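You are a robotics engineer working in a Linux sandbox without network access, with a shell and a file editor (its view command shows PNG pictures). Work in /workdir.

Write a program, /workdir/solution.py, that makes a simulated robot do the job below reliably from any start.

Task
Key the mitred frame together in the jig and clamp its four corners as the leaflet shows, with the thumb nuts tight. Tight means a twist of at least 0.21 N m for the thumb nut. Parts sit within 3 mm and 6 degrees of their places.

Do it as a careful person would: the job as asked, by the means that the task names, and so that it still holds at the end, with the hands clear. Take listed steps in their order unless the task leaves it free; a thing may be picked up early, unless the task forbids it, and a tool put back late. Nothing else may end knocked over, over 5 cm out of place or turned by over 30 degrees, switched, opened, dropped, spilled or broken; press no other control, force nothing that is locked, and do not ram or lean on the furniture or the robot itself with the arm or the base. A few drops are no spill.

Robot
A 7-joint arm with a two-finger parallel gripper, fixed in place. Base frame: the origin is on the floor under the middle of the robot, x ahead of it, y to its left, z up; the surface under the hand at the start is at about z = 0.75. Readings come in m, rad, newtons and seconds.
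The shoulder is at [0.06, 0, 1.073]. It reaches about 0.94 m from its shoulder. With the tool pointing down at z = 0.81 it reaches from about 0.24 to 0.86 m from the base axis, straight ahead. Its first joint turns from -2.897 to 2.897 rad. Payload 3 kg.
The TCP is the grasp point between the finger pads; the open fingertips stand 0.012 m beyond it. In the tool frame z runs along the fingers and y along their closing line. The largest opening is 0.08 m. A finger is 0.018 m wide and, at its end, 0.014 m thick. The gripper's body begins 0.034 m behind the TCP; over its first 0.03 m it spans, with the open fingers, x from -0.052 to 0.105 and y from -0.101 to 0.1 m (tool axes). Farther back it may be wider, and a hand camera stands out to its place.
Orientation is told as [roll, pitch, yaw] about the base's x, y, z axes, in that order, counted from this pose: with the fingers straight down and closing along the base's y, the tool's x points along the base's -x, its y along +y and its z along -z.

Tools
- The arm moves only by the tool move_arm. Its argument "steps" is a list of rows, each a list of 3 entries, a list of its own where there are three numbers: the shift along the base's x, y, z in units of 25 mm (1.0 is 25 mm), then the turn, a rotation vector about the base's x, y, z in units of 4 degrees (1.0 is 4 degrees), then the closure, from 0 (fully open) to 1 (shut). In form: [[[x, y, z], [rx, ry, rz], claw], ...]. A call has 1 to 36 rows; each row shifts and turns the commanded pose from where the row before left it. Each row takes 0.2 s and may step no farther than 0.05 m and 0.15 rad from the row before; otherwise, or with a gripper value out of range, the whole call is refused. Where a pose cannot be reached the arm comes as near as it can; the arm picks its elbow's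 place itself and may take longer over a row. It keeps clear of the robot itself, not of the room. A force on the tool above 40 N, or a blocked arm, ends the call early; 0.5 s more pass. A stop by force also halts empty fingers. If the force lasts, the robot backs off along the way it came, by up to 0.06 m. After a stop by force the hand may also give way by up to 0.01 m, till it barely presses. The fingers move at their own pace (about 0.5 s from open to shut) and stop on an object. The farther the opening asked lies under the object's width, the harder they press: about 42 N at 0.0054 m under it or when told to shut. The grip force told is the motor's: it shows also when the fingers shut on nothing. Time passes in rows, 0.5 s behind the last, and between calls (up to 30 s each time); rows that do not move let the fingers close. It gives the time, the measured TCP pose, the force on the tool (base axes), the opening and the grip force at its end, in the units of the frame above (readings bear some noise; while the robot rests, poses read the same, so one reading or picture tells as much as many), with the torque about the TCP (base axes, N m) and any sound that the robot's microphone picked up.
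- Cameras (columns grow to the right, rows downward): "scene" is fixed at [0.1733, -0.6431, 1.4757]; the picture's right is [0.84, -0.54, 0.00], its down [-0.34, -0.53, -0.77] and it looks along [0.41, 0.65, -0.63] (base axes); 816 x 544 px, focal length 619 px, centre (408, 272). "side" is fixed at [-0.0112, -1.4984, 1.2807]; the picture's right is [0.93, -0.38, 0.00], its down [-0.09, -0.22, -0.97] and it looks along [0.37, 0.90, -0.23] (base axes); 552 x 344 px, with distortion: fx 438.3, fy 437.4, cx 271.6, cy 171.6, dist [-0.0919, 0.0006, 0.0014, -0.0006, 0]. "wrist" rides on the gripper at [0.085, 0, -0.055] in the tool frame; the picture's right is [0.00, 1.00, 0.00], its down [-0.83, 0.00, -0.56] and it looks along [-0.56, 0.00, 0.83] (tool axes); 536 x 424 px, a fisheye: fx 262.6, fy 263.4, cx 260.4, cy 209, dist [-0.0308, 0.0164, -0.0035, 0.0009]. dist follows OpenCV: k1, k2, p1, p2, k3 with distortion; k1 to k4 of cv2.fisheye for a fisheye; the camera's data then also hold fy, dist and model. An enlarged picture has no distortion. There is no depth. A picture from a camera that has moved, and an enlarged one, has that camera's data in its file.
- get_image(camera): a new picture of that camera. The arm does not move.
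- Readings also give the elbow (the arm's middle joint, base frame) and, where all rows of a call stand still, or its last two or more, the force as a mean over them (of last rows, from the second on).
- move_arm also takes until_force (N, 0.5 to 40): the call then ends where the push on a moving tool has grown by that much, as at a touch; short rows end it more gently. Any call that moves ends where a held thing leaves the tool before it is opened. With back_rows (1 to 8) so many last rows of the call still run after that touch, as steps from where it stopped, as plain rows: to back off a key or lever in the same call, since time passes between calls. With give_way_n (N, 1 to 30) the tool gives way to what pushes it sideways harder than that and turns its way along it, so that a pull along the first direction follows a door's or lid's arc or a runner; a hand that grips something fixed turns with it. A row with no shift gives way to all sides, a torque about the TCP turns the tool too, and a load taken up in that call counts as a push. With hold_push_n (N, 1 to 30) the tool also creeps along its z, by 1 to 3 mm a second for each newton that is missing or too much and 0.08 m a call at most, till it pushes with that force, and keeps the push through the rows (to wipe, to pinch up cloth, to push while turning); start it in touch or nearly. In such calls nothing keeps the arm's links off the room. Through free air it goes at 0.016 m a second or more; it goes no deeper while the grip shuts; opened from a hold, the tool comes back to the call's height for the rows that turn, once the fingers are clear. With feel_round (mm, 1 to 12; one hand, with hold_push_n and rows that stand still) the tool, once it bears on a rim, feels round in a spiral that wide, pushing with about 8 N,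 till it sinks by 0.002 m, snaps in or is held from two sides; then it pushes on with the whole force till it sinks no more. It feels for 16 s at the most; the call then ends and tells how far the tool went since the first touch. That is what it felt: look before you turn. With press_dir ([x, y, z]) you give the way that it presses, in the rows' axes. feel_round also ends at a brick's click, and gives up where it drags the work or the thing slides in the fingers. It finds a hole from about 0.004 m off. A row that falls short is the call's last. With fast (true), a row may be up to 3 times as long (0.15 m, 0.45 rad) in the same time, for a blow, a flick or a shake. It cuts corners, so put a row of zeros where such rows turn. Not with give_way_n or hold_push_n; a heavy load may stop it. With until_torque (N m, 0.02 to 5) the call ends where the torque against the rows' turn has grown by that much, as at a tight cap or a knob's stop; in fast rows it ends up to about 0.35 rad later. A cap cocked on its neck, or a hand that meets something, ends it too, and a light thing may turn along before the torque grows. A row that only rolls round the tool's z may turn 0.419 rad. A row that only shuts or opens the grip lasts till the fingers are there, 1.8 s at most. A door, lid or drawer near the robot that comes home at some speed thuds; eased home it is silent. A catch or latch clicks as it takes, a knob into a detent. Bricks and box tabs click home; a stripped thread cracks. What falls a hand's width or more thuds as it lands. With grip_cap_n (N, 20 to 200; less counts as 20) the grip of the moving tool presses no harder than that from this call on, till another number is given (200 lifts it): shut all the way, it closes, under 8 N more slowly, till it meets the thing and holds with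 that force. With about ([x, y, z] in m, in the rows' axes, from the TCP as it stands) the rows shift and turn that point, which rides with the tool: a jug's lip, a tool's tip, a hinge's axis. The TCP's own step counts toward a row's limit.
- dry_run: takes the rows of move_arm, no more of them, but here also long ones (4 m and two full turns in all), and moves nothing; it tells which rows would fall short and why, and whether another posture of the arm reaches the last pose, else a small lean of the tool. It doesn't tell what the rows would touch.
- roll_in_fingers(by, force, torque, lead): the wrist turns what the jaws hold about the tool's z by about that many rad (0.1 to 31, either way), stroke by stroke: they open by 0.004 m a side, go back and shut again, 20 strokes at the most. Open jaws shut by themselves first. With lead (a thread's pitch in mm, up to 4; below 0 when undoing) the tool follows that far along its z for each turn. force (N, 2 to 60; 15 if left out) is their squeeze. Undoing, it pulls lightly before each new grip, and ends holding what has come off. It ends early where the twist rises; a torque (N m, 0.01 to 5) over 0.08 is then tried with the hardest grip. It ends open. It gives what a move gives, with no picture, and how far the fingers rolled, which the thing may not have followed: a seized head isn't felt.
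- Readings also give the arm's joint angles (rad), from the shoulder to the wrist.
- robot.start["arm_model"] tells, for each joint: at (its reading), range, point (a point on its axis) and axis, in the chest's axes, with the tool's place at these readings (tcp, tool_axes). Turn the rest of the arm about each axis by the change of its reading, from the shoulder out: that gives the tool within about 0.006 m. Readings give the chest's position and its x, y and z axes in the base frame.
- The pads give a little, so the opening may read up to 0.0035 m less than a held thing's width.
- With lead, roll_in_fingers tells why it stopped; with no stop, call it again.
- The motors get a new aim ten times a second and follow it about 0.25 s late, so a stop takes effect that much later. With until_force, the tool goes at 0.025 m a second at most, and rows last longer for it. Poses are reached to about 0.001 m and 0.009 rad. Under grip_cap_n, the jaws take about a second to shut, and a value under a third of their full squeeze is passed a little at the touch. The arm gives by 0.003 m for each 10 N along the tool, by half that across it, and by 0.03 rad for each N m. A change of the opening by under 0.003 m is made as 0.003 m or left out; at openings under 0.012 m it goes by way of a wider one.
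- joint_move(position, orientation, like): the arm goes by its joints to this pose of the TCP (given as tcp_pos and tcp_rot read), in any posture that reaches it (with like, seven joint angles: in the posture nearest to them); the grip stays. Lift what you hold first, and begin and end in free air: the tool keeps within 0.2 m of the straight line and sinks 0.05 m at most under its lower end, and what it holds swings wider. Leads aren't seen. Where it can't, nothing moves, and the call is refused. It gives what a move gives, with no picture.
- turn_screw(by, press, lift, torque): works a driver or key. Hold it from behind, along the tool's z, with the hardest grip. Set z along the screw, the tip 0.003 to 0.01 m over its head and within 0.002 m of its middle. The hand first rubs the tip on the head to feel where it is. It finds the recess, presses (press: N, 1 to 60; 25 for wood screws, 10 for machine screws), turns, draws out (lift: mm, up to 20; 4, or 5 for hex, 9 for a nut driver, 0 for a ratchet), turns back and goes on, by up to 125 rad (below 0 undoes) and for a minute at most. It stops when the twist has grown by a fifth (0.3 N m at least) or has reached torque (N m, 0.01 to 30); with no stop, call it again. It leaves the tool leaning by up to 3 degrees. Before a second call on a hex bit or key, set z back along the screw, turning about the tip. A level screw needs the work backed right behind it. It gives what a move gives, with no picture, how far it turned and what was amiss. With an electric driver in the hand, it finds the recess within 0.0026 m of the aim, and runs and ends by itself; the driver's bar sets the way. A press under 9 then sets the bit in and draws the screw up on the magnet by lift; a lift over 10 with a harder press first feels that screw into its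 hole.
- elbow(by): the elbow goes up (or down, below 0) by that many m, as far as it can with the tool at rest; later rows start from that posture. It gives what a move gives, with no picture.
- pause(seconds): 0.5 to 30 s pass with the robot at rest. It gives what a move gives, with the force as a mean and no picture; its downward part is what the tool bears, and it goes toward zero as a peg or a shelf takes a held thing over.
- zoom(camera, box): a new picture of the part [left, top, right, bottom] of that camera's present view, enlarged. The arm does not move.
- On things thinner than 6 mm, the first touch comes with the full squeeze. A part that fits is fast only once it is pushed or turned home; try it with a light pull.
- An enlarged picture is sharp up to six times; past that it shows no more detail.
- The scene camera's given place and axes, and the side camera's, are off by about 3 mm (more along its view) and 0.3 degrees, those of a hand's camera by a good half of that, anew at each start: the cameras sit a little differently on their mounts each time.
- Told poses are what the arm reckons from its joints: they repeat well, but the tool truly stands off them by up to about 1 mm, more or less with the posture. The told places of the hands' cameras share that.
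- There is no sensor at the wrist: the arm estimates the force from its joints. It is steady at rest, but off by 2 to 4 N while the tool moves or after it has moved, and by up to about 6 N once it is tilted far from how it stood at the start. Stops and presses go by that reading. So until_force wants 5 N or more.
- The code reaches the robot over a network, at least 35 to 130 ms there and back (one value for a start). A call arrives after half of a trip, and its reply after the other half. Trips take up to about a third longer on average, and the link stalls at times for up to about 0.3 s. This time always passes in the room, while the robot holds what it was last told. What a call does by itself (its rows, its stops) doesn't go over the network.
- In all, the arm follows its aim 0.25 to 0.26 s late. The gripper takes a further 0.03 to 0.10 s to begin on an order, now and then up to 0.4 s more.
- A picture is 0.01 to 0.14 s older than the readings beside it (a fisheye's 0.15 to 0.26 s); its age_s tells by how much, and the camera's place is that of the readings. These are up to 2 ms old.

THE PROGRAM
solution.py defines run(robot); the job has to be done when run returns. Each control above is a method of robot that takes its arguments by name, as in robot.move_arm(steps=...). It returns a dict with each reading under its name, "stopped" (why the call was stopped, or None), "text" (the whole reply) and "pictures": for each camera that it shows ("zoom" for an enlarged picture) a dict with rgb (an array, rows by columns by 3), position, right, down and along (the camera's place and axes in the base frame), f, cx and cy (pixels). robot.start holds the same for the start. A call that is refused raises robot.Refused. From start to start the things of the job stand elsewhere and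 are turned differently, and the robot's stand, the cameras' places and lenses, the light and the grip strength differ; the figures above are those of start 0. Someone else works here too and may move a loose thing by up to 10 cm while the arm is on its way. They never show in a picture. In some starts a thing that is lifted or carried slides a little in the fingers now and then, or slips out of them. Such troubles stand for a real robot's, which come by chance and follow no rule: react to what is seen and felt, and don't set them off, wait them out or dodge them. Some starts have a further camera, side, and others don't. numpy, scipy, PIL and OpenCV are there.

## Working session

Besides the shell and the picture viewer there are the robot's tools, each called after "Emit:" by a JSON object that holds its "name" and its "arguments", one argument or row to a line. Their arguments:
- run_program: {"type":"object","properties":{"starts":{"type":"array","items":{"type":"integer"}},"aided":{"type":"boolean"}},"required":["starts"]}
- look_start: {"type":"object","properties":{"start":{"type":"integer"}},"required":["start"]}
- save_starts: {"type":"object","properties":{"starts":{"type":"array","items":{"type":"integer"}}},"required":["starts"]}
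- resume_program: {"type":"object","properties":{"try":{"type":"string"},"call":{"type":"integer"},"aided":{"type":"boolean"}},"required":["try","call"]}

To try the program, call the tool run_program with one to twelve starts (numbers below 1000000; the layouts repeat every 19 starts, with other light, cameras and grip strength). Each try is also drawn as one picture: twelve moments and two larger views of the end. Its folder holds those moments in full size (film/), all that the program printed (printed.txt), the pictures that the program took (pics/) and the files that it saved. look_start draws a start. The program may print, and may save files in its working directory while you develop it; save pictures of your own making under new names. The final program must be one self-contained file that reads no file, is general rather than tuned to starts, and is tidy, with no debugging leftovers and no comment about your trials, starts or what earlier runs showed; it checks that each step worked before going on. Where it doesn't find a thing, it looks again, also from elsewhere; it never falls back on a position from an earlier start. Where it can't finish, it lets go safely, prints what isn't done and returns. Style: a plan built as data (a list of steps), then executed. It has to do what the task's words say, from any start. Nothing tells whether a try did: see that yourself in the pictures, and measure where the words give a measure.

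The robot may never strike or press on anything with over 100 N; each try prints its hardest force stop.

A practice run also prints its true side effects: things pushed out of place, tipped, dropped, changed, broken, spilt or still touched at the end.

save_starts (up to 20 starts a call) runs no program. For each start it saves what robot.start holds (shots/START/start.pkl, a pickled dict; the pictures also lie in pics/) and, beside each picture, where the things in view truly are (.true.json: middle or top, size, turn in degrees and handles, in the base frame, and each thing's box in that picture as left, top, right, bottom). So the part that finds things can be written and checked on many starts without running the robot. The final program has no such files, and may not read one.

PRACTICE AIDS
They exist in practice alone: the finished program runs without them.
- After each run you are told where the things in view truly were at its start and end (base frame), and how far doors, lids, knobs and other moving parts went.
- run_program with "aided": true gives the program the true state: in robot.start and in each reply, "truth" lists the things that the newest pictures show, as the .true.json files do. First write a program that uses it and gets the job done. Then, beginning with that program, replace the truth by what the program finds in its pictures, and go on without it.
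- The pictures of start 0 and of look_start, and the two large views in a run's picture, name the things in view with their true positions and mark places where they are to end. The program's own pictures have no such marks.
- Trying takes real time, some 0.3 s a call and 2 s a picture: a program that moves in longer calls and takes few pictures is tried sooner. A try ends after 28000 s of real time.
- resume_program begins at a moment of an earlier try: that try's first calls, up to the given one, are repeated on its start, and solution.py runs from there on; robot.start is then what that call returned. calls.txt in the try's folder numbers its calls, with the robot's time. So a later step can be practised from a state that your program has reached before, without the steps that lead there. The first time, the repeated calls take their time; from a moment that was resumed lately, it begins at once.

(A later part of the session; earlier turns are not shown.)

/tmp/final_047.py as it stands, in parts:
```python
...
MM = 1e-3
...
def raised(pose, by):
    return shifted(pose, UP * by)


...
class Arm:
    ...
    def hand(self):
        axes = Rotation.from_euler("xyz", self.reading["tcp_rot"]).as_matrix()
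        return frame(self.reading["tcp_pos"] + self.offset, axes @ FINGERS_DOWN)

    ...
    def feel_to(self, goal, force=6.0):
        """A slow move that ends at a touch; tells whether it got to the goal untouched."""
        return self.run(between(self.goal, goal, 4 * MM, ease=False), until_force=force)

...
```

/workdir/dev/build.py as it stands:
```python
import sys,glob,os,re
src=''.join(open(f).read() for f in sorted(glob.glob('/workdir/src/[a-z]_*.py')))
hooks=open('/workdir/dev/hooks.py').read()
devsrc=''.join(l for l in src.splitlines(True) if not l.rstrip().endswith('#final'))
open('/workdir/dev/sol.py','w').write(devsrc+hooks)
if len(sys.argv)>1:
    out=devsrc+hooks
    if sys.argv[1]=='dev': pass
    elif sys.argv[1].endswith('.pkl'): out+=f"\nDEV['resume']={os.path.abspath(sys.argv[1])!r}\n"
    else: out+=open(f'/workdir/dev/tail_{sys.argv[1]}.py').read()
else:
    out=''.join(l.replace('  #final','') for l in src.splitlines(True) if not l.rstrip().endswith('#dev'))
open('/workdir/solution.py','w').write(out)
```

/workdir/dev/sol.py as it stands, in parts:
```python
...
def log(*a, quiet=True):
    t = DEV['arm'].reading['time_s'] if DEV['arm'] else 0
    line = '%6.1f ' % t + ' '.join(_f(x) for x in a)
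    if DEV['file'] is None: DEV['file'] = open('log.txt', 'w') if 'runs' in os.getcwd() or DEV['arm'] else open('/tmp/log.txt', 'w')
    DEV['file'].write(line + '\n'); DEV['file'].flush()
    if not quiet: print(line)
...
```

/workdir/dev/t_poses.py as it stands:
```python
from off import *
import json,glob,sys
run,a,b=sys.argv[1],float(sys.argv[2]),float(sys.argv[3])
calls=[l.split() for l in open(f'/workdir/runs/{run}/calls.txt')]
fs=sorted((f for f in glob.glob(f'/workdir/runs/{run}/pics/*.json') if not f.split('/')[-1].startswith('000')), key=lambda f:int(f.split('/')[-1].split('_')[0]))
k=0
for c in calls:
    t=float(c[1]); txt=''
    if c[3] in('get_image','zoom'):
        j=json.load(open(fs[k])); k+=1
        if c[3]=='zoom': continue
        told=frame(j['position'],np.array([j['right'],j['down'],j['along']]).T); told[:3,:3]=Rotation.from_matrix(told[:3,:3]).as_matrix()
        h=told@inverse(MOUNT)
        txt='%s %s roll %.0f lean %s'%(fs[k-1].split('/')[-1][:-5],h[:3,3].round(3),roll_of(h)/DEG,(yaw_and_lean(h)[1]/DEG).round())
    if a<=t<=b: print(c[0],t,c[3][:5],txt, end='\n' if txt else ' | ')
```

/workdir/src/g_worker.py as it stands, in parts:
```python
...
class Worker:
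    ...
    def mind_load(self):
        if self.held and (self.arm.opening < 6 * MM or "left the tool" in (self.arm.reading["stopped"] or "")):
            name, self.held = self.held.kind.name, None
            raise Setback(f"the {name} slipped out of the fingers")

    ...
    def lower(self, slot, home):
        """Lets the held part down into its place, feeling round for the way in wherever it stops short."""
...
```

```bash
cd /workdir && awk 'NR>1{printf "%s:%.1f%s ", $1, $2-p, ($4=="move_arm"?"":substr($4,1,1))} {p=$2} $4=="zoom"{printf "\n"}' runs/048_start246/calls.txt | awk 'length>70' | cut -c1-1500
```

```text
2:7.3 3:0.1g 4:3.9 5:0.1g 6:6.2 7:0.2g 8:3.8 9:0.2g 10:3.2 11:5.2j 12:3.0 13:0.2g 14:0.2z 
52:0.5g 53:1.3 54:0.2g 55:1.2 56:2.3 57:1.5 58:4.8 59:0.1g 60:1.7 61:0.2g 62:1.3 63:0.1g 64:1.5 65:0.1g 66:1.8 67:1.2 68:1.5 69:0.1g 70:4.6 71:0.1g 72:0.3g 73:1.3 74:0.2g 75:1.2 76:2.3 77:1.5 78:5.1 79:0.1g 80:1.7 81:0.2g 82:1.3 83:0.1g 84:1.7 85:1.2 86:1.4 87:0.2g 88:4.6 89:0.1g 90:0.2g 91:1.3 92:0.2g 93:1.2 94:2.3 95:1.5 96:7.2 97:0.2g 98:1.7 99:0.2g 100:1.3 101:0.1g 102:2.4 103:1.0 104:1.5 105:0.1g 106:4.6 107:0.2g 108:0.2g 109:1.7 110:0.1g 111:1.3 112:2.2 113:1.1 114:3.6 115:3.0 116:1.0 117:1.5 118:6.8 119:0.2g 120:0.1z 
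127:9.7 128:0.9 129:0.1g 130:0.2g 131:1.4 132:0.1g 133:1.3 134:2.3 135:1.5 136:5.2 137:0.1g 138:1.8 139:0.1g 140:1.4 141:0.1g 142:2.4 143:1.4 144:1.4 145:0.2g 146:3.5 147:0.1g 148:0.3z 
327:7.7 328:1.3 329:0.1g 330:1.3 331:2.2 332:1.5 333:3.9 334:2.9 335:1.3 336:1.4 337:3.9 338:0.1g 339:0.2z 
371:1.3 372:0.2g 373:1.2 374:2.3 375:1.0 376:8.1 377:1.0 378:0.1g 379:0.2z 
383:1.8 384:9.5 385:5.0 386:2.3 387:1.4 388:1.4 389:8.1 390:1.0 391:0.2z 
392:1.3 393:2.3 394:1.0 395:3.8 396:1.8 397:3.0 398:1.2 399:1.6 400:3.8 401:1.8 402:3.1 403:1.2 404:1.6 405:3.8 406:1.5 407:3.1 408:1.2 409:1.1 410:3.8 411:1.8 412:3.0 413:1.3 414:1.5 415:3.8 416:1.8 417:3.3 418:1.2 419:1.5 420:3.2 421:1.1 422:3.0 423:1.2 424:1.1 425:3.8 426:1.8 427:3.0 428:1.3 429:1.5 430:2.7 431:2.0 432:1.8 433:3.0 434:2.2 435:2.3 436:1.9 437:1.8 438:1.8 439:1.9 440:2.2 441:1.8 442:2.3 443:1.8 444:1.9 445:1.8 446:3.0 447:1.2 448:1.6 449:1.5 450:1.3 451:1.2 452:1.3 453:1.2 454:1.3 455:1.2 456:1.2 457:1.5 458:1.6 459:0.1g 460:0.2z 
483:1.4 484:2.2 485:1.5 486:3.0 487:1.0 488:3.1 489:1.2 490:1.0 491:3.8 492:1.8 493:3.1 494:1.2 495:1.0 496:3.1 497:1.0 498:3.0 499:1.3 500:1.5 501:3.1 502:1.0 503:3.0 504:1.3 505:1.0 506:3.1 507:0.8 508:3.0 509:1.3 510:1.5 511:3.1 512:1.0 513:3.1 514:1.2 515:1.1 516:3.0 517:1.0 518:3.1 519:1.2 520:1.1 521:1.8 522:1.3 523:1.2 524:1.8 525:2.3 526:1.8 527:2.3 528:1.3 529:1.2 530:1.2 531:1.3 532:1.2 533:1.3 534:1.8 535:2.2 536:2.3 537:2.2 538:1.9 539:1.8 540:2.2 541:1.4 542:1.3 543:1.2 544:1.3 545:1.2 546:1.0 547:3.1 548:1.2 549:1.1 550:2.3 551:1.3 552:1.2 553:1.3 554:1.2 555:1.2 556:1.3 557:1.2 558:1.1 559:1.6 560:0.2g 561:0.1z 
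590:1.4 591:2.2 592:1.0 593:3.9 594:1.7 595:3.1 596:1.2 597:1.1 598:3.8 599:1.7 600:3.1 601:1.2 602:1.6 603:3.7 604:1.8 605:3.1 606:1.2 607:1.1 608:3.0 609:1.0 610:3.1 611:1.2 612:1.1 613:3.7 614:1.6 615:3.1 616:1.2 617:1.6 618:3.0 619:1.9 620:3.0 621:1.2 622:1.0 623:3.1 624:1.0 625:3.1 626:1.2 627:1.5 628:2.3 629:1.8 630:1.9 631:1.8 632:2.3 633:2.6 634:1.8 635:1.8 636:2.3 637:2.2 638:1.8 639:1.9 640:2.2 641:1.9 642:1.6 643:2.0 644:1.0 645:3.1 646:1.2 647:1.0 648:2.7 649:2.2 650:1.2 651:1.3 652:1.0 653:1.7 654:0.1g 655:0.1z 
673:1.6 674:4.4 675:5.0 676:2.1 677:1.0 678:1.5 679:8.1 680:1.0 681:0.2z 
682:1.3 683:2.2 684:1.6 685:3.0 686:1.1 687:3.0 688:1.2 689:1.6 690:3.0 691:1.0 692:3.1 693:1.2 694:1.0 695:3.1 696:1.4 697:3.1 698:1.2 699:1.5 700:3.8 701:1.8 702:3.0 703:1.3 704:1.0 705:3.8 706:1.8 707:3.1 708:1.2 709:1.5 710:3.1 711:1.0 712:3.0 713:1.3 714:1.5 715:3.8 716:1.8 717:3.0 718:1.3 719:1.0 720:1.8 721:2.6 722:1.9 723:1.8 724:1.8 725:2.3 726:1.8 727:1.9 728:1.8 729:1.8 730:1.9 731:2.6 732:2.3 733:1.8 734:1.9 735:2.0 736:1.0 737:3.1 738:1.2 739:1.0 740:2.1 741:1.3 742:1.2 743:1.2 744:1.3 745:1.2 746:1.3 747:1.0 748:1.7 749:0.1g 750:0.1z 
```

```bash
cd /workdir && cat > solution.py <<'EOF'
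def run(robot):
    print('A', robot.start['text'])
EOF
```

```text
(no output)
```

Emit:
{"name": "resume_program", "arguments": {
  "try": "048_start246",
  "call": 384
}}

```text
start 246: the program ran to its end; ended at 539 s after 0 calls; force stops 0; side effects: mf nut2 is still touched; picture: runs/052_start246/film.png
truly, at the start (base frame, m): long mitred moulding middle [0.706, 0.37, 0.759], turned 174.0 degrees; short mitred moulding middle [0.683, 0.523, 0.759], turned -4.0 degrees; long mitred moulding middle [0.676, 0.444, 0.759], turned 3.0 degrees; short mitred moulding middle [0.583, 0.673, 0.759], turned -70.0 degrees; butterfly key middle [0.443, -0.089, 0.764], turned 21.0 degrees; corner hold-down middle [0.424, 0.074, 0.765], turned 3.0 degrees; butterfly key middle [0.842, 0.044, 0.764], turned -60.0 degrees; corner hold-down middle [0.74, -0.265, 0.765], turned 74.0 degrees; butterfly key middle [0.667, -0.043, 0.764], turned 161.0 degrees; corner hold-down middle [0.93, -0.182, 0.765], turned 148.0 degrees; butterfly key middle [0.527, -0.059, 0.764], turned -145.0 degrees; corner hold-down middle [0.715, -0.141, 0.765], turned 113.0 degrees; thumb nut middle [0.647, -0.181, 0.759], turned -74.0 degrees; thumb nut middle [0.831, -0.062, 0.759], turned -8.0 degrees; thumb nut middle [0.797, -0.19, 0.759], turned 91.0 degrees; thumb nut middle [0.467, -0.158, 0.759], turned -92.0 degrees
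truly, at the end (base frame, m): long mitred moulding middle [0.737, 0.15, 0.777], turned 90.0 degrees; short mitred moulding middle [0.665, 0.252, 0.777], turned 180.0 degrees; long mitred moulding middle [0.593, 0.15, 0.777], turned -90.0 degrees; short mitred moulding middle [0.665, 0.048, 0.777], turned 0.0 degrees; butterfly key middle [0.737, 0.048, 0.782], turned 45.0 degrees; corner hold-down middle [0.566, 0.279, 0.783], turned -45.0 degrees; butterfly key middle [0.593, 0.252, 0.782], turned -135.0 degrees; corner hold-down middle [0.764, 0.021, 0.783], turned 134.0 degrees; butterfly key middle [0.593, 0.048, 0.782], turned 135.0 degrees; corner hold-down middle [0.566, 0.021, 0.783], turned 45.0 degrees; butterfly key middle [0.737, 0.251, 0.782], turned -45.0 degrees; corner hold-down middle [0.763, 0.279, 0.783], turned -135.0 degrees; thumb nut middle [0.647, -0.181, 0.759], turned -74.0 degrees; thumb nut middle [0.831, -0.062, 0.759], turned -8.0 degrees; thumb nut middle [0.771, 0.286, 0.815], turned -43.0 degrees; thumb nut middle [0.467, -0.158, 0.759], turned -92.0 degrees
A time_s: 539.0
tcp_pos: [0.7704, 0.2861, 0.8226]
tcp_rot: [0.003, 0.0, -2.843]
contact_force: [0.3, -1.5, -0.3]
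mean force: [1.33, -2.14, 7.2]
wrist_torque: [0.07, 0.21, 0.09]
gripper_width: 0.0272
gripper_force: 40.0
joint angles: [0.028, 1.112, 0.588, 1.115, -0.604, 1.077, -2.81]
elbow: [0.3719, 0.0539, 1.1521]
joints allow a turn about the tool's z of: [5.236, -0.873]
the tool went since the first touch: [0.0, 0.0, -0.0001]
chest position: [0.0, -0.0001, 1.073]
chest axes: [[1.0, 0.0, 0.0], [0.0, 1.0, 0.0], [0.0, 0.0, 1.0]]
stopped in row 2: it sank and bears again, or is held from two sides; the commanded pose is now the measured one
```

```bash
cd /workdir && python3 dev/build.py probe2
```

```text
(no output)
```

Emit:
{"name": "resume_program", "arguments": {
  "try": "048_start246",
  "call": 753,
  "aided": true
}}

```text
start 246: the program ran to its end; ended at 1562 s after 249 calls; force stops 2, the hardest at 40 N; side effects: none; picture: runs/053_start246/film.png
truly, at the start (base frame, m): long mitred moulding middle [0.706, 0.37, 0.759], turned 174.0 degrees; short mitred moulding middle [0.683, 0.523, 0.759], turned -4.0 degrees; long mitred moulding middle [0.676, 0.444, 0.759], turned 3.0 degrees; short mitred moulding middle [0.583, 0.673, 0.759], turned -70.0 degrees; butterfly key middle [0.443, -0.089, 0.764], turned 21.0 degrees; corner hold-down middle [0.424, 0.074, 0.765], turned 3.0 degrees; butterfly key middle [0.842, 0.044, 0.764], turned -60.0 degrees; corner hold-down middle [0.74, -0.265, 0.765], turned 74.0 degrees; butterfly key middle [0.667, -0.043, 0.764], turned 161.0 degrees; corner hold-down middle [0.93, -0.182, 0.765], turned 148.0 degrees; butterfly key middle [0.527, -0.059, 0.764], turned -145.0 degrees; corner hold-down middle [0.715, -0.141, 0.765], turned 113.0 degrees; thumb nut middle [0.647, -0.181,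 0.759], turned -74.0 degrees; thumb nut middle [0.831, -0.062, 0.759], turned -8.0 degrees; thumb nut middle [0.797, -0.19, 0.759], turned 91.0 degrees; thumb nut middle [0.467, -0.158, 0.759], turned -92.0 degrees
truly, at the end (base frame, m): long mitred moulding middle [0.737, 0.15, 0.777], turned 90.0 degrees; short mitred moulding middle [0.665, 0.252, 0.777], turned 180.0 degrees; long mitred moulding middle [0.593, 0.15, 0.777], turned -90.0 degrees; short mitred moulding middle [0.665, 0.048, 0.777], turned 0.0 degrees; butterfly key middle [0.737, 0.048, 0.782], turned 45.0 degrees; corner hold-down middle [0.566, 0.279, 0.783], turned -45.0 degrees; butterfly key middle [0.593, 0.252, 0.782], turned -135.0 degrees; corner hold-down middle [0.764, 0.021, 0.783], turned 134.0 degrees; butterfly key middle [0.593, 0.048, 0.782], turned 135.0 degrees; corner hold-down middle [0.566, 0.021, 0.783], turned 45.0 degrees; butterfly key middle [0.737, 0.251, 0.782], turned -45.0 degrees; corner hold-down middle [0.763, 0.279, 0.783], turned -135.0 degrees; thumb nut middle [0.559, 0.014, 0.807], turned 78.0 degrees; thumb nut middle [0.771, 0.014, 0.807], turned 134.0 degrees; thumb nut middle [0.771, 0.286, 0.807], turned -82.0 degrees; thumb nut middle [0.559, 0.286, 0.807], turned 42.0 degrees
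far left thumb nut grip 39.8 w 28.7 4 deg: twist 0.67 prise 0.0 nut 2.0 | 7 deg: twist 0.80 prise 0.0 nut 5.0 | 10 deg: twist 0.54 prise -0.9 nut 8.0 | 15 deg: twist 0.70 prise -1.1 nut 11.0
far right thumb nut grip 40.5 w 28.3 4 deg: twist 0.39 prise 0.0 nut 2.0 | 7 deg: twist 0.72 prise 0.0 nut 4.0 | 10 deg: twist 0.76 prise -0.3 nut 6.0 | 15 deg: twist 0.70 prise -0.2 nut 9.0
near left thumb nut grip 39.6 w 28.1 4 deg: twist 0.45 prise 0.0 nut 1.0 | 7 deg: twist 0.77 prise 0.2 nut 3.0 | 10 deg: twist 0.88 prise 0.2 nut 5.0 | 15 deg: twist 0.60 prise 0.2 nut 8.0
near right thumb nut grip 40.0 w 28.7 4 deg: twist 0.66 prise 0.0 nut 2.0 | 7 deg: twist 0.86 prise 0.0 nut 4.0 | 10 deg: twist 0.83 prise -0.5 nut 7.0 | 15 deg: twist 0.71 prise -0.8 nut 9.0
```

```bash
cd /workdir && grep -a STOPPED runs/053_start246/log.txt; grep -a "STOPPED" runs/0[34]*/log.txt | grep -v "left the tool" | cut -c1-260 | tail -20; cat > solution.py <<'EOF'
def run(robot):
    print('A', robot.start['time_s'], robot.start.get('stopped'))
EOF
```

```text
1519.8 STOPPED stopped in row 1: the force on the tool passed its limit at 40 N (the readings are from after the stop); the commanded pose is now the measured one [0.56,0.0153,0.814] [-0.7, 0.4, 0.9]
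runs/036_start66/log.txt: 872.7 STOPPED stopped in row 3: the force on the tool passed its limit at 46 N (the readings are from after the stop); the commanded pose is now the measured one [0.7714,-0.1361,0.8213] [2.6, -0.3, -1.8]
runs/046_start23/log.txt:1285.3 STOPPED stopped in row 2: the force on the tool passed its limit at 40 N (the readings are from after the stop); the commanded pose is now the measured one [0.7755,-0.0842,0.8148] [5.8, -0.4, -3.9]
runs/046_start23/log.txt:1286.3 STOPPED stopped in row 2: the force on the tool passed its limit at 40 N (the readings are from after the stop); the commanded pose is now the measured one [0.7779,-0.0837,0.815] [3.7, -1.9, -4.4]
runs/046_start23/log.txt:1288.3 STOPPED stopped in row 2: the force on the tool passed its limit at 40 N (the readings are from after the stop); the commanded pose is now the measured one [0.7903,-0.0816,0.8162] [8.7, 2.9, -1.9]
runs/046_start23/log.txt:1300.6 STOPPED stopped in row 1: the force on the tool passed its limit at 40 N (the readings are from after the stop); the commanded pose is now the measured one [0.5598,0.1838,0.8145] [-1.6, 0.0, -1.6]
runs/046_start23/log.txt:1338.0 STOPPED stopped in row 2: the force on the tool passed its limit at 40 N (the readings are from after the stop); the commanded pose is now the measured one [0.5583,0.1812,0.814] [-2.6, 1.6, -1.5]
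runs/046_start23/log.txt:1339.1 STOPPED stopped in row 3: the force on the tool passed its limit at 40 N (the readings are from after the stop); the commanded pose is now the measured one [0.555,0.1781,0.8138] [-0.5, -0.6, -1.5]
runs/046_start23/log.txt:1389.8 STOPPED stopped in row 2: the force on the tool passed its limit at 40 N (the readings are from after the stop); the commanded pose is now the measured one [0.5643,-0.0835,0.8153] [0.6, 1.6, 0.3]
runs/046_start23/log.txt:1392.0 STOPPED stopped in row 2: the force on the tool passed its limit at 40 N (the readings are from after the stop); the commanded pose is now the measured one [0.5759,-0.0845,0.816] [10.4, 2.7, -6.6]
```

Emit:
{"name": "resume_program", "arguments": {
  "try": "048_start246",
  "call": 753,
  "aided": true
}}

```text
start 246: the program ran to its end; ended at 1235 s after 0 calls; force stops 0; side effects: none; picture: runs/054_start246/film.png
truly, at the start (base frame, m): long mitred moulding middle [0.706, 0.37, 0.759], turned 174.0 degrees; short mitred moulding middle [0.683, 0.523, 0.759], turned -4.0 degrees; long mitred moulding middle [0.676, 0.444, 0.759], turned 3.0 degrees; short mitred moulding middle [0.583, 0.673, 0.759], turned -70.0 degrees; butterfly key middle [0.443, -0.089, 0.764], turned 21.0 degrees; corner hold-down middle [0.424, 0.074, 0.765], turned 3.0 degrees; butterfly key middle [0.842, 0.044, 0.764], turned -60.0 degrees; corner hold-down middle [0.74, -0.265, 0.765], turned 74.0 degrees; butterfly key middle [0.667, -0.043, 0.764], turned 161.0 degrees; corner hold-down middle [0.93, -0.182, 0.765], turned 148.0 degrees; butterfly key middle [0.527, -0.059, 0.764], turned -145.0 degrees; corner hold-down middle [0.715, -0.141, 0.765], turned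 113.0 degrees; thumb nut middle [0.647, -0.181, 0.759], turned -74.0 degrees; thumb nut middle [0.831, -0.062, 0.759], turned -8.0 degrees; thumb nut middle [0.797, -0.19, 0.759], turned 91.0 degrees; thumb nut middle [0.467, -0.158, 0.759], turned -92.0 degrees
truly, at the end (base frame, m): long mitred moulding middle [0.737, 0.15, 0.777], turned 90.0 degrees; short mitred moulding middle [0.665, 0.252, 0.777], turned 180.0 degrees; long mitred moulding middle [0.593, 0.15, 0.777], turned -90.0 degrees; short mitred moulding middle [0.665, 0.048, 0.777], turned 0.0 degrees; butterfly key middle [0.737, 0.048, 0.782], turned 45.0 degrees; corner hold-down middle [0.566, 0.279, 0.783], turned -45.0 degrees; butterfly key middle [0.593, 0.252, 0.782], turned -135.0 degrees; corner hold-down middle [0.764, 0.021, 0.783], turned 134.0 degrees; butterfly key middle [0.593, 0.048, 0.782], turned 135.0 degrees; corner hold-down middle [0.566, 0.021, 0.783], turned 45.0 degrees; butterfly key middle [0.737, 0.251, 0.782], turned -45.0 degrees; corner hold-down middle [0.763, 0.279, 0.783], turned -135.0 degrees; thumb nut middle [0.559, 0.014, 0.807], turned 87.0 degrees; thumb nut middle [0.771, 0.014, 0.807], turned 143.0 degrees; thumb nut middle [0.771, 0.286, 0.807], turned -71.0 degrees; thumb nut middle [0.559, 0.286, 0.807], turned 50.0 degrees
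A 1235.1 None
```

```bash
cd /workdir && cat > solution.py <<'EOF'
def show(n, r):
    print(n, r['time_s'], r['tcp_pos'], r['tcp_rot'], r['contact_force'], r['gripper_width'], r['stopped'])
def run(robot):
    Z = [0,0,0]
    show('A', robot.start)
    r = robot.move_arm(steps=[[Z,Z,1.0]]*2, hold_push_n=10, feel_round=3)
    show('B', r)
    r = robot.move_arm(steps=[[Z,Z,1.0]]*5, give_way_n=4)
    show('G', r)
    c = 1-(r['gripper_width']+0.008)/0.08
    r = robot.move_arm(steps=[[Z,Z,c]])
    show('C', r)
    r = robot.move_arm(steps=[[[0,0,1.4],Z,c], [[0,0,1.0],Z,c]] + [[Z,Z,c]]*2)
    show('D', r)
EOF
```

```text
(no output)
```

Emit:
{"name": "resume_program", "arguments": {
  "try": "048_start246",
  "call": 268
}}

```text
start 246: the program ran to its end; ended at 374 s after 4 calls; force stops 0; side effects: none; picture: runs/055_start246/film.png
truly, at the start (base frame, m): long mitred moulding middle [0.706, 0.37, 0.759], turned 174.0 degrees; short mitred moulding middle [0.683, 0.523, 0.759], turned -4.0 degrees; long mitred moulding middle [0.676, 0.444, 0.759], turned 3.0 degrees; short mitred moulding middle [0.583, 0.673, 0.759], turned -70.0 degrees; butterfly key middle [0.443, -0.089, 0.764], turned 21.0 degrees; corner hold-down middle [0.424, 0.074, 0.765], turned 3.0 degrees; butterfly key middle [0.842, 0.044, 0.764], turned -60.0 degrees; corner hold-down middle [0.74, -0.265, 0.765], turned 74.0 degrees; butterfly key middle [0.667, -0.043, 0.764], turned 161.0 degrees; corner hold-down middle [0.93, -0.182, 0.765], turned 148.0 degrees; butterfly key middle [0.527, -0.059, 0.764], turned -145.0 degrees; corner hold-down middle [0.715, -0.141, 0.765], turned 113.0 degrees; thumb nut middle [0.647, -0.181, 0.759], turned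 -74.0 degrees; thumb nut middle [0.831, -0.062, 0.759], turned -8.0 degrees; thumb nut middle [0.797, -0.19, 0.759], turned 91.0 degrees; thumb nut middle [0.467, -0.158, 0.759], turned -92.0 degrees
truly, at the end (base frame, m): long mitred moulding middle [0.737, 0.15, 0.777], turned 90.0 degrees; short mitred moulding middle [0.665, 0.252, 0.777], turned 180.0 degrees; long mitred moulding middle [0.593, 0.15, 0.777], turned -90.0 degrees; short mitred moulding middle [0.665, 0.048, 0.777], turned 0.0 degrees; butterfly key middle [0.737, 0.048, 0.782], turned 45.0 degrees; corner hold-down middle [0.424, 0.074, 0.765], turned 3.0 degrees; butterfly key middle [0.593, 0.252, 0.782], turned -135.0 degrees; corner hold-down middle [0.74, -0.265, 0.765], turned 74.0 degrees; butterfly key middle [0.593, 0.048, 0.782], turned 135.0 degrees; corner hold-down middle [0.93, -0.182, 0.765], turned 148.0 degrees; butterfly key middle [0.737, 0.251, 0.782], turned -45.0 degrees; corner hold-down middle [0.764, 0.278, 0.783], turned -135.0 degrees; thumb nut middle [0.647, -0.181, 0.759], turned -74.0 degrees; thumb nut middle [0.831, -0.062, 0.759], turned -8.0 degrees; thumb nut middle [0.797, -0.19, 0.759], turned 91.0 degrees; thumb nut middle [0.467, -0.158, 0.759], turned -92.0 degrees
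A 350.5 [0.7671, 0.2832, 0.8143] [-0.002, -0.012, 0.782] [2.9, 1.9, -2.5] 0.0397 stopped in row 9: the force on the tool changed by as much as was asked; the commanded pose now lies on the row's line, as far along as the tool got
B 368.9 [0.7681, 0.2845, 0.795] [0.0, -0.004, 0.773] [0.5, -17.0, 8.6] 0.0397 None
G 370.6 [0.7681, 0.2845, 0.795] [0.0, -0.004, 0.773] [0.6, -17.1, 8.4] 0.0397 None
C 372.5 [0.7681, 0.2845, 0.795] [0.002, -0.004, 0.773] [1.0, -2.2, -1.0] 0.0479 None
D 373.9 [0.7653, 0.2942, 0.8505] [0.007, -0.003, 0.778] [-0.1, -0.7, -0.7] 0.0479 None
```

```bash
cd /workdir && cat > solution.py <<'EOF'
def show(n, r):
    print(n, r['time_s'], r['tcp_pos'], r['tcp_rot'], r['contact_force'], r['gripper_width'], r['stopped'])
def run(robot):
    Z = [0,0,0]
    show('A', robot.start)
    r = robot.move_arm(steps=[[[0,0,-0.16],Z,1.0]]*6, until_force=6)
    show('B', r)
    c = 1-(r['gripper_width']+0.008)/0.08
    r = robot.move_arm(steps=[[Z,Z,c]])
    show('C', r)
    r = robot.move_arm(steps=[[[0,0,1.4],Z,c], [[0,0,1.0],Z,c]] + [[Z,Z,c]]*2)
    show('D', r)
EOF
```

```text
(no output)
```

Emit:
{"name": "resume_program", "arguments": {
  "try": "048_start246",
  "call": 268
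}}

```text
start 246: the program ran to its end; ended at 355 s after 3 calls; force stops 0; side effects: none; picture: runs/056_start246/film.png
truly, at the start (base frame, m): long mitred moulding middle [0.706, 0.37, 0.759], turned 174.0 degrees; short mitred moulding middle [0.683, 0.523, 0.759], turned -4.0 degrees; long mitred moulding middle [0.676, 0.444, 0.759], turned 3.0 degrees; short mitred moulding middle [0.583, 0.673, 0.759], turned -70.0 degrees; butterfly key middle [0.443, -0.089, 0.764], turned 21.0 degrees; corner hold-down middle [0.424, 0.074, 0.765], turned 3.0 degrees; butterfly key middle [0.842, 0.044, 0.764], turned -60.0 degrees; corner hold-down middle [0.74, -0.265, 0.765], turned 74.0 degrees; butterfly key middle [0.667, -0.043, 0.764], turned 161.0 degrees; corner hold-down middle [0.93, -0.182, 0.765], turned 148.0 degrees; butterfly key middle [0.527, -0.059, 0.764], turned -145.0 degrees; corner hold-down middle [0.715, -0.141, 0.765], turned 113.0 degrees; thumb nut middle [0.647, -0.181, 0.759], turned -74.0 degrees; thumb nut middle [0.831, -0.062, 0.759], turned -8.0 degrees; thumb nut middle [0.797, -0.19, 0.759], turned 91.0 degrees; thumb nut middle [0.467, -0.158, 0.759], turned -92.0 degrees
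truly, at the end (base frame, m): long mitred moulding middle [0.737, 0.15, 0.777], turned 90.0 degrees; short mitred moulding middle [0.665, 0.252, 0.777], turned 180.0 degrees; long mitred moulding middle [0.593, 0.15, 0.777], turned -90.0 degrees; short mitred moulding middle [0.665, 0.048, 0.777], turned 0.0 degrees; butterfly key middle [0.737, 0.048, 0.782], turned 45.0 degrees; corner hold-down middle [0.424, 0.074, 0.765], turned 3.0 degrees; butterfly key middle [0.593, 0.252, 0.782], turned -135.0 degrees; corner hold-down middle [0.74, -0.265, 0.765], turned 74.0 degrees; butterfly key middle [0.593, 0.048, 0.782], turned 135.0 degrees; corner hold-down middle [0.93, -0.182, 0.765], turned 148.0 degrees; butterfly key middle [0.737, 0.251, 0.782], turned -45.0 degrees; corner hold-down middle [0.763, 0.279, 0.783], turned -135.0 degrees; thumb nut middle [0.647, -0.181, 0.759], turned -74.0 degrees; thumb nut middle [0.831, -0.062, 0.759], turned -8.0 degrees; thumb nut middle [0.797, -0.19, 0.759], turned 91.0 degrees; thumb nut middle [0.467, -0.158, 0.759], turned -92.0 degrees
A 350.5 [0.7671, 0.2832, 0.8143] [-0.002, -0.012, 0.782] [2.9, 1.9, -2.5] 0.0397 stopped in row 9: the force on the tool changed by as much as was asked; the commanded pose now lies on the row's line, as far along as the tool got
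B 352.6 [0.7674, 0.2831, 0.7951] [-0.002, -0.009, 0.782] [0.8, -0.1, 0.7] 0.0397 stopped in row 6: the force on the tool changed by as much as was asked; the commanded pose now lies on the row's line, as far along as the tool got
C 353.6 [0.7668, 0.2826, 0.7949] [-0.002, -0.009, 0.773] [0.8, -0.3, 0.0] 0.0479 None
D 355.1 [0.7672, 0.2823, 0.8551] [-0.002, -0.009, 0.773] [0.1, -0.5, 0.5] 0.0479 None
```

```bash
cd /workdir && cp -r src /tmp/src_bak8 && grep -n "def lower" -A 22 src/g_worker.py; dev/py dev/t_poses.py 047_start235 0 60; ls runs/047_start235/pics | head -30
```

```text
302:    def lower(self, slot, home):
303-        """Lets the held part down into its place, feeling round for the way in wherever it stops short."""
304-        arm = self.arm
305-        arm.feel_to(raised(arm.goal, home - 4 * MM - arm.hand[2, 3]))
306-        self.mind_load()
307-        log(' lowered', slot.name, 'q3', arm.reading['joint angles'][2], (arm.hand[2, 3] - home) * 1e3, arm.reading['contact_force'], bool(arm.reading['stopped']))  #dev
308-        before = np.inf
309-        while home + slot.short < arm.hand[2, 3] < before - 1.5 * MM:
310-            before = arm.hand[2, 3]
311-            arm.run([], rest=2, hold_push_n=10, feel_round=3)
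312-            arm.goal = arm.hand
313-            self.mind_load()
314-            log(' felt', slot.name, (arm.hand[2, 3] - home) * 1e3, arm.reading['text'].split('chest axes')[-1][50:].replace('\n', ' '))  #dev
315-        if arm.hand[2, 3] > home + slot.short:
316-            self.give_up(slot, f"the {slot.kind.name} does not go into its place")
317-
318-    def give_up(self, slot, why):
319-        """Lifts the held part off its place again."""
320-        self.go(raised(self.arm.goal, slot.rim + 10 * MM))
321-        raise Setback(why)
322-
323-    def place(self, slot, place):
324-        """Sets the held part in its place, which is given in the jig's axes."""
1 0.2 get_i 001_wrist [ 0.348 -0.139  1.066] roll 26 lean [0. 0. 0.]
2 7.1 move_  | 3 7.2 get_i 004_wrist [0.686 0.021 0.938] roll 180 lean [0. 0. 0.]
4 11.0 move_  | 5 11.1 get_i 006_wrist [0.686 0.021 0.938] roll 90 lean [-0. -0.  0.]
6 17.3 move_  | 7 17.4 get_i 009_wrist [0.685 0.021 0.938] roll -90 lean [-0. -0.  0.]
8 21.2 move_  | 9 21.3 get_i 011_wrist [0.686 0.021 0.938] roll -0 lean [-0.  0.  0.]
10 21.6 get_i 012_wrist [0.686 0.021 0.938] roll -0 lean [-0.  0.  0.]
11 28.6 move_  | 12 28.6 get_i 015_wrist [0.716 0.051 0.939] roll 180 lean [0. 0. 0.]
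13 32.5 move_  | 14 32.5 get_i 017_wrist [0.716 0.051 0.937] roll 90 lean [0. 0. 0.]
15 38.8 move_  | 16 38.8 get_i 020_wrist [0.716 0.051 0.937] roll -90 lean [-0. -0.  0.]
17 42.6 move_  | 18 42.7 get_i 022_wrist [0.716 0.051 0.938] roll -0 lean [0. 0. 0.]
19 45.1 move_  | 20 45.2 get_i 025_wrist [0.719 0.051 1.04 ] roll -4 lean [-0.  0.  0.]
32 54.7 move_  | 33 56.8 joint  | 000_scene.json
000_scene.png
000_side.json
000_side.png
000_wrist.json
000_wrist.png
001_wrist.json
001_wrist.png
004_wrist.json
004_wrist.png
006_wrist.json
006_wrist.png
009_wrist.json
009_wrist.png
011_wrist.json
011_wrist.png
012_wrist.json
012_wrist.png
015_wrist.json
015_wrist.png
017_wrist.json
017_wrist.png
020_wrist.json
020_wrist.png
022_wrist.json
022_wrist.png
025_wrist.json
025_wrist.png
026_zoom.json
026_zoom.png
```

```bash
cd /workdir && grep -n "def spot_jig" -A 32 solution.py /tmp/final_047.py | cut -d- -f3- | cut -c1-130; grep -n "^def calibrate" -A 32 /tmp/final_047.py | cut -d- -f2-; grep -n "^def support_of" -A 14 /tmp/final_047.py | cut -d- -f2-
```

```text
/tmp/final_047.py:1165:    def spot_jig(self):
        """The jig's rough pose, from its green pad; None if it does not show."""
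        top = self.from_above()
        for patch in top.patches(top.colours["green"], 0.008):
            guess = flat(*top.on_level(patch, TABLE + PLATE + FENCE).mean(0)[:2], TABLE + PLATE)
            support, pose = search_lying([top.source], JIG, guess, square(0.03, 3 * MM), np.pi / 2, 3 * MM)
            if support > 0.5:
                return pose
        return None

    def take_stock(self, near=0.5):
        """Checks the loose parts in view, as far as near, and adds new ones that stand upright; gives the view."""
        bench, top = self.bench, self.from_above()
        if bench.leaflet is None:
            bench.leaflet = find_leaflet(top, bench.jig)
        for part in list(bench.loose):
            if np.linalg.norm(part.middle - top.eye) < min(near, 0.42):
                self.still_there(part, top.source)
        close = bench.on_table(top.ground) & (np.linalg.norm(top.ground - top.eye, axis=2) < near + 0.06)
        free = close & ~top.footprint([body for body in bench.bodies() if body[0] is not JIG_PLATE], 4 * MM)
        for colour, least in LEAST_AREA.items():
            waiting = top.patches(top.colours[colour] & free, least)
            while waiting:
                patch = waiting.pop(0)
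                part = self.identify(top, patch, colour, near)
                if part:
                    bench.loose.append(part)
                    free &= ~top.footprint([part.body], 4 * MM)
                    if (patch & ~free).any():
                        waiting += top.patches(patch & free, least)
        return top

    def still_there(self, part, view):
673:def calibrate(views, jig):
    """The jig's pose and the hand camera's error, from pictures of the jig taken at several yaws."""
    spread = np.r_[leeway(10, 10, 0.3, 0.05, 0.05, 5), leeway(2, 2, 2, 0.2, 0.2, 0.2)]
    told, move = [view.pose for view in views], np.zeros(12)
    for reach in [*np.geomspace(5 * MM, 0.6 * MM, 6), 0.6 * MM]:
        pose, error = nudge(jig, move[:6]) @ jig, frame(move[6:9], turn(move[9:]))
        for view, camera in zip(views, told):
            view.pose = camera @ error
        marks = [mark_bodies([view], [(JIG, pose)], [(STUDS, pose)], reach, False) for view in views]
        levers = np.vstack([np.c_[seen.levers(pose), -seen.levers(view.pose)] for seen, view in zip(marks, views)])
        move += settle_on(Marks.joined(marks), levers, spread, move, reach)
    return pose, error


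# --------------------------------------------------------------------------- the table from above

class TopView(View):
    """A picture redrawn as if its camera looked straight down, with maps of the colours of the job."""
    CELL = 2 * MM

    def __init__(self, view, table_colour=None, reach=0.42):
        cells = int(2 * reach / self.CELL)
        depth = view.eye[2] - TABLE - 15 * MM
        ahead = view.pose[:3, 2] * [1, 1, 0] * 0.15
        middle = np.array([*view.eye[:2], TABLE + 15 * MM]) + ahead
        offsets = (np.arange(cells) + 0.5 - cells / 2) * self.CELL
        self.ground = middle + np.dstack([*np.meshgrid(offsets, -offsets), np.zeros((cells, cells))])
        super().__init__(sample(view.rgb, view.project(self.ground)), frame(view.eye, np.diag([1.0, -1.0, -1.0])),
                         [depth / self.CELL] * 2, cells / 2 - ahead[:2] * [1, -1] / self.CELL,
                         hand=view.hand, opening=view.opening)
        self.source = view
        coarse = self.ground[2::4, 2::4]
        shown = view.shows(coarse.reshape(-1, 3)).reshape(coarse.shape[:2]).astype(np.uint8)
559:def support_of(views, bodies, hiders=()):
    """The share of the bodies' outline that the pictures confirm."""
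    marks = mark_bodies(views, bodies, hiders, 0.8 * MM, False)
    close = abs(marks.offsets) < np.maximum(0.35 * MM, 0.9 * marks.pixel)
    return close.sum() / max(len(close), 40 * len(views) - 15)


def fit(views, bodies, pivot, spread, hiders=(), reach=2 * MM):
    """The motion that lays the bodies (shape, pose), moved as one, on the pictures, and its support."""
    move = np.zeros(6)
    for reach in [*np.geomspace(reach, 0.6 * MM, 4), 0.5 * MM]:
        moved = [(shape, nudge(pivot, move) @ pose) for shape, pose in bodies]
        marks = mark_bodies(views, moved, hiders, reach, reach < 0.7 * MM)
        move += settle_on(marks, marks.levers(shifted(pivot, pivot[:3, :3] @ move[:3])), spread, move, reach)
    motion = nudge(pivot, move)
```

```bash
cd /workdir && python3 - <<'EOF'
p='/workdir/src/g_worker.py'
s=open(p).read()
a=s.index('    def lower(self, slot, home):')
b=s.index('        if arm.hand[2, 3] > home + slot.short:')
new='''    def lower(self, slot, home):
        """Lets the held part down into its place: straight while that gains ground, then feeling round for the way."""
        arm = self.arm
        for stuck in (False, True):
            before = np.inf
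            while home + slot.short < arm.hand[2, 3] < before - 1.5 * MM:
                before = arm.hand[2, 3]
                if stuck:
                    arm.run([], rest=2, hold_push_n=10, feel_round=3)
                    arm.goal = arm.hand
                else:
                    arm.feel_to(raised(arm.goal, home - 4 * MM - before))
                self.mind_load()
                log(' lowered', slot.name, 'round' if stuck else 'straight', (arm.hand[2, 3] - home) * 1e3, arm.reading['contact_force'], (arm.reading['stopped'] or '')[:50])  #dev
'''
open(p,'w').write(s[:a]+new+s[b:])
EOF
python3 dev/build.py && diff /tmp/final_047.py solution.py; awk 'length>120' solution.py | wc -l; python3 dev/build.py dev
```

```text
1808c1808
<         """Lets the held part down into its place, feeling round for the way in wherever it stops short."""
---
>         """Lets the held part down into its place: straight while that gains ground, then feeling round for the way."""
1810,1817c1810,1819
<         arm.feel_to(raised(arm.goal, home - 4 * MM - arm.hand[2, 3]))
<         self.mind_load()
<         before = np.inf
<         while home + slot.short < arm.hand[2, 3] < before - 1.5 * MM:
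<             before = arm.hand[2, 3]
<             arm.run([], rest=2, hold_push_n=10, feel_round=3)
<             arm.goal = arm.hand
<             self.mind_load()
---
>         for stuck in (False, True):
>             before = np.inf
>             while home + slot.short < arm.hand[2, 3] < before - 1.5 * MM:
>                 before = arm.hand[2, 3]
>                 if stuck:
>                     arm.run([], rest=2, hold_push_n=10, feel_round=3)
>                     arm.goal = arm.hand
>                 else:
>                     arm.feel_to(raised(arm.goal, home - 4 * MM - before))
>                 self.mind_load()
0
```

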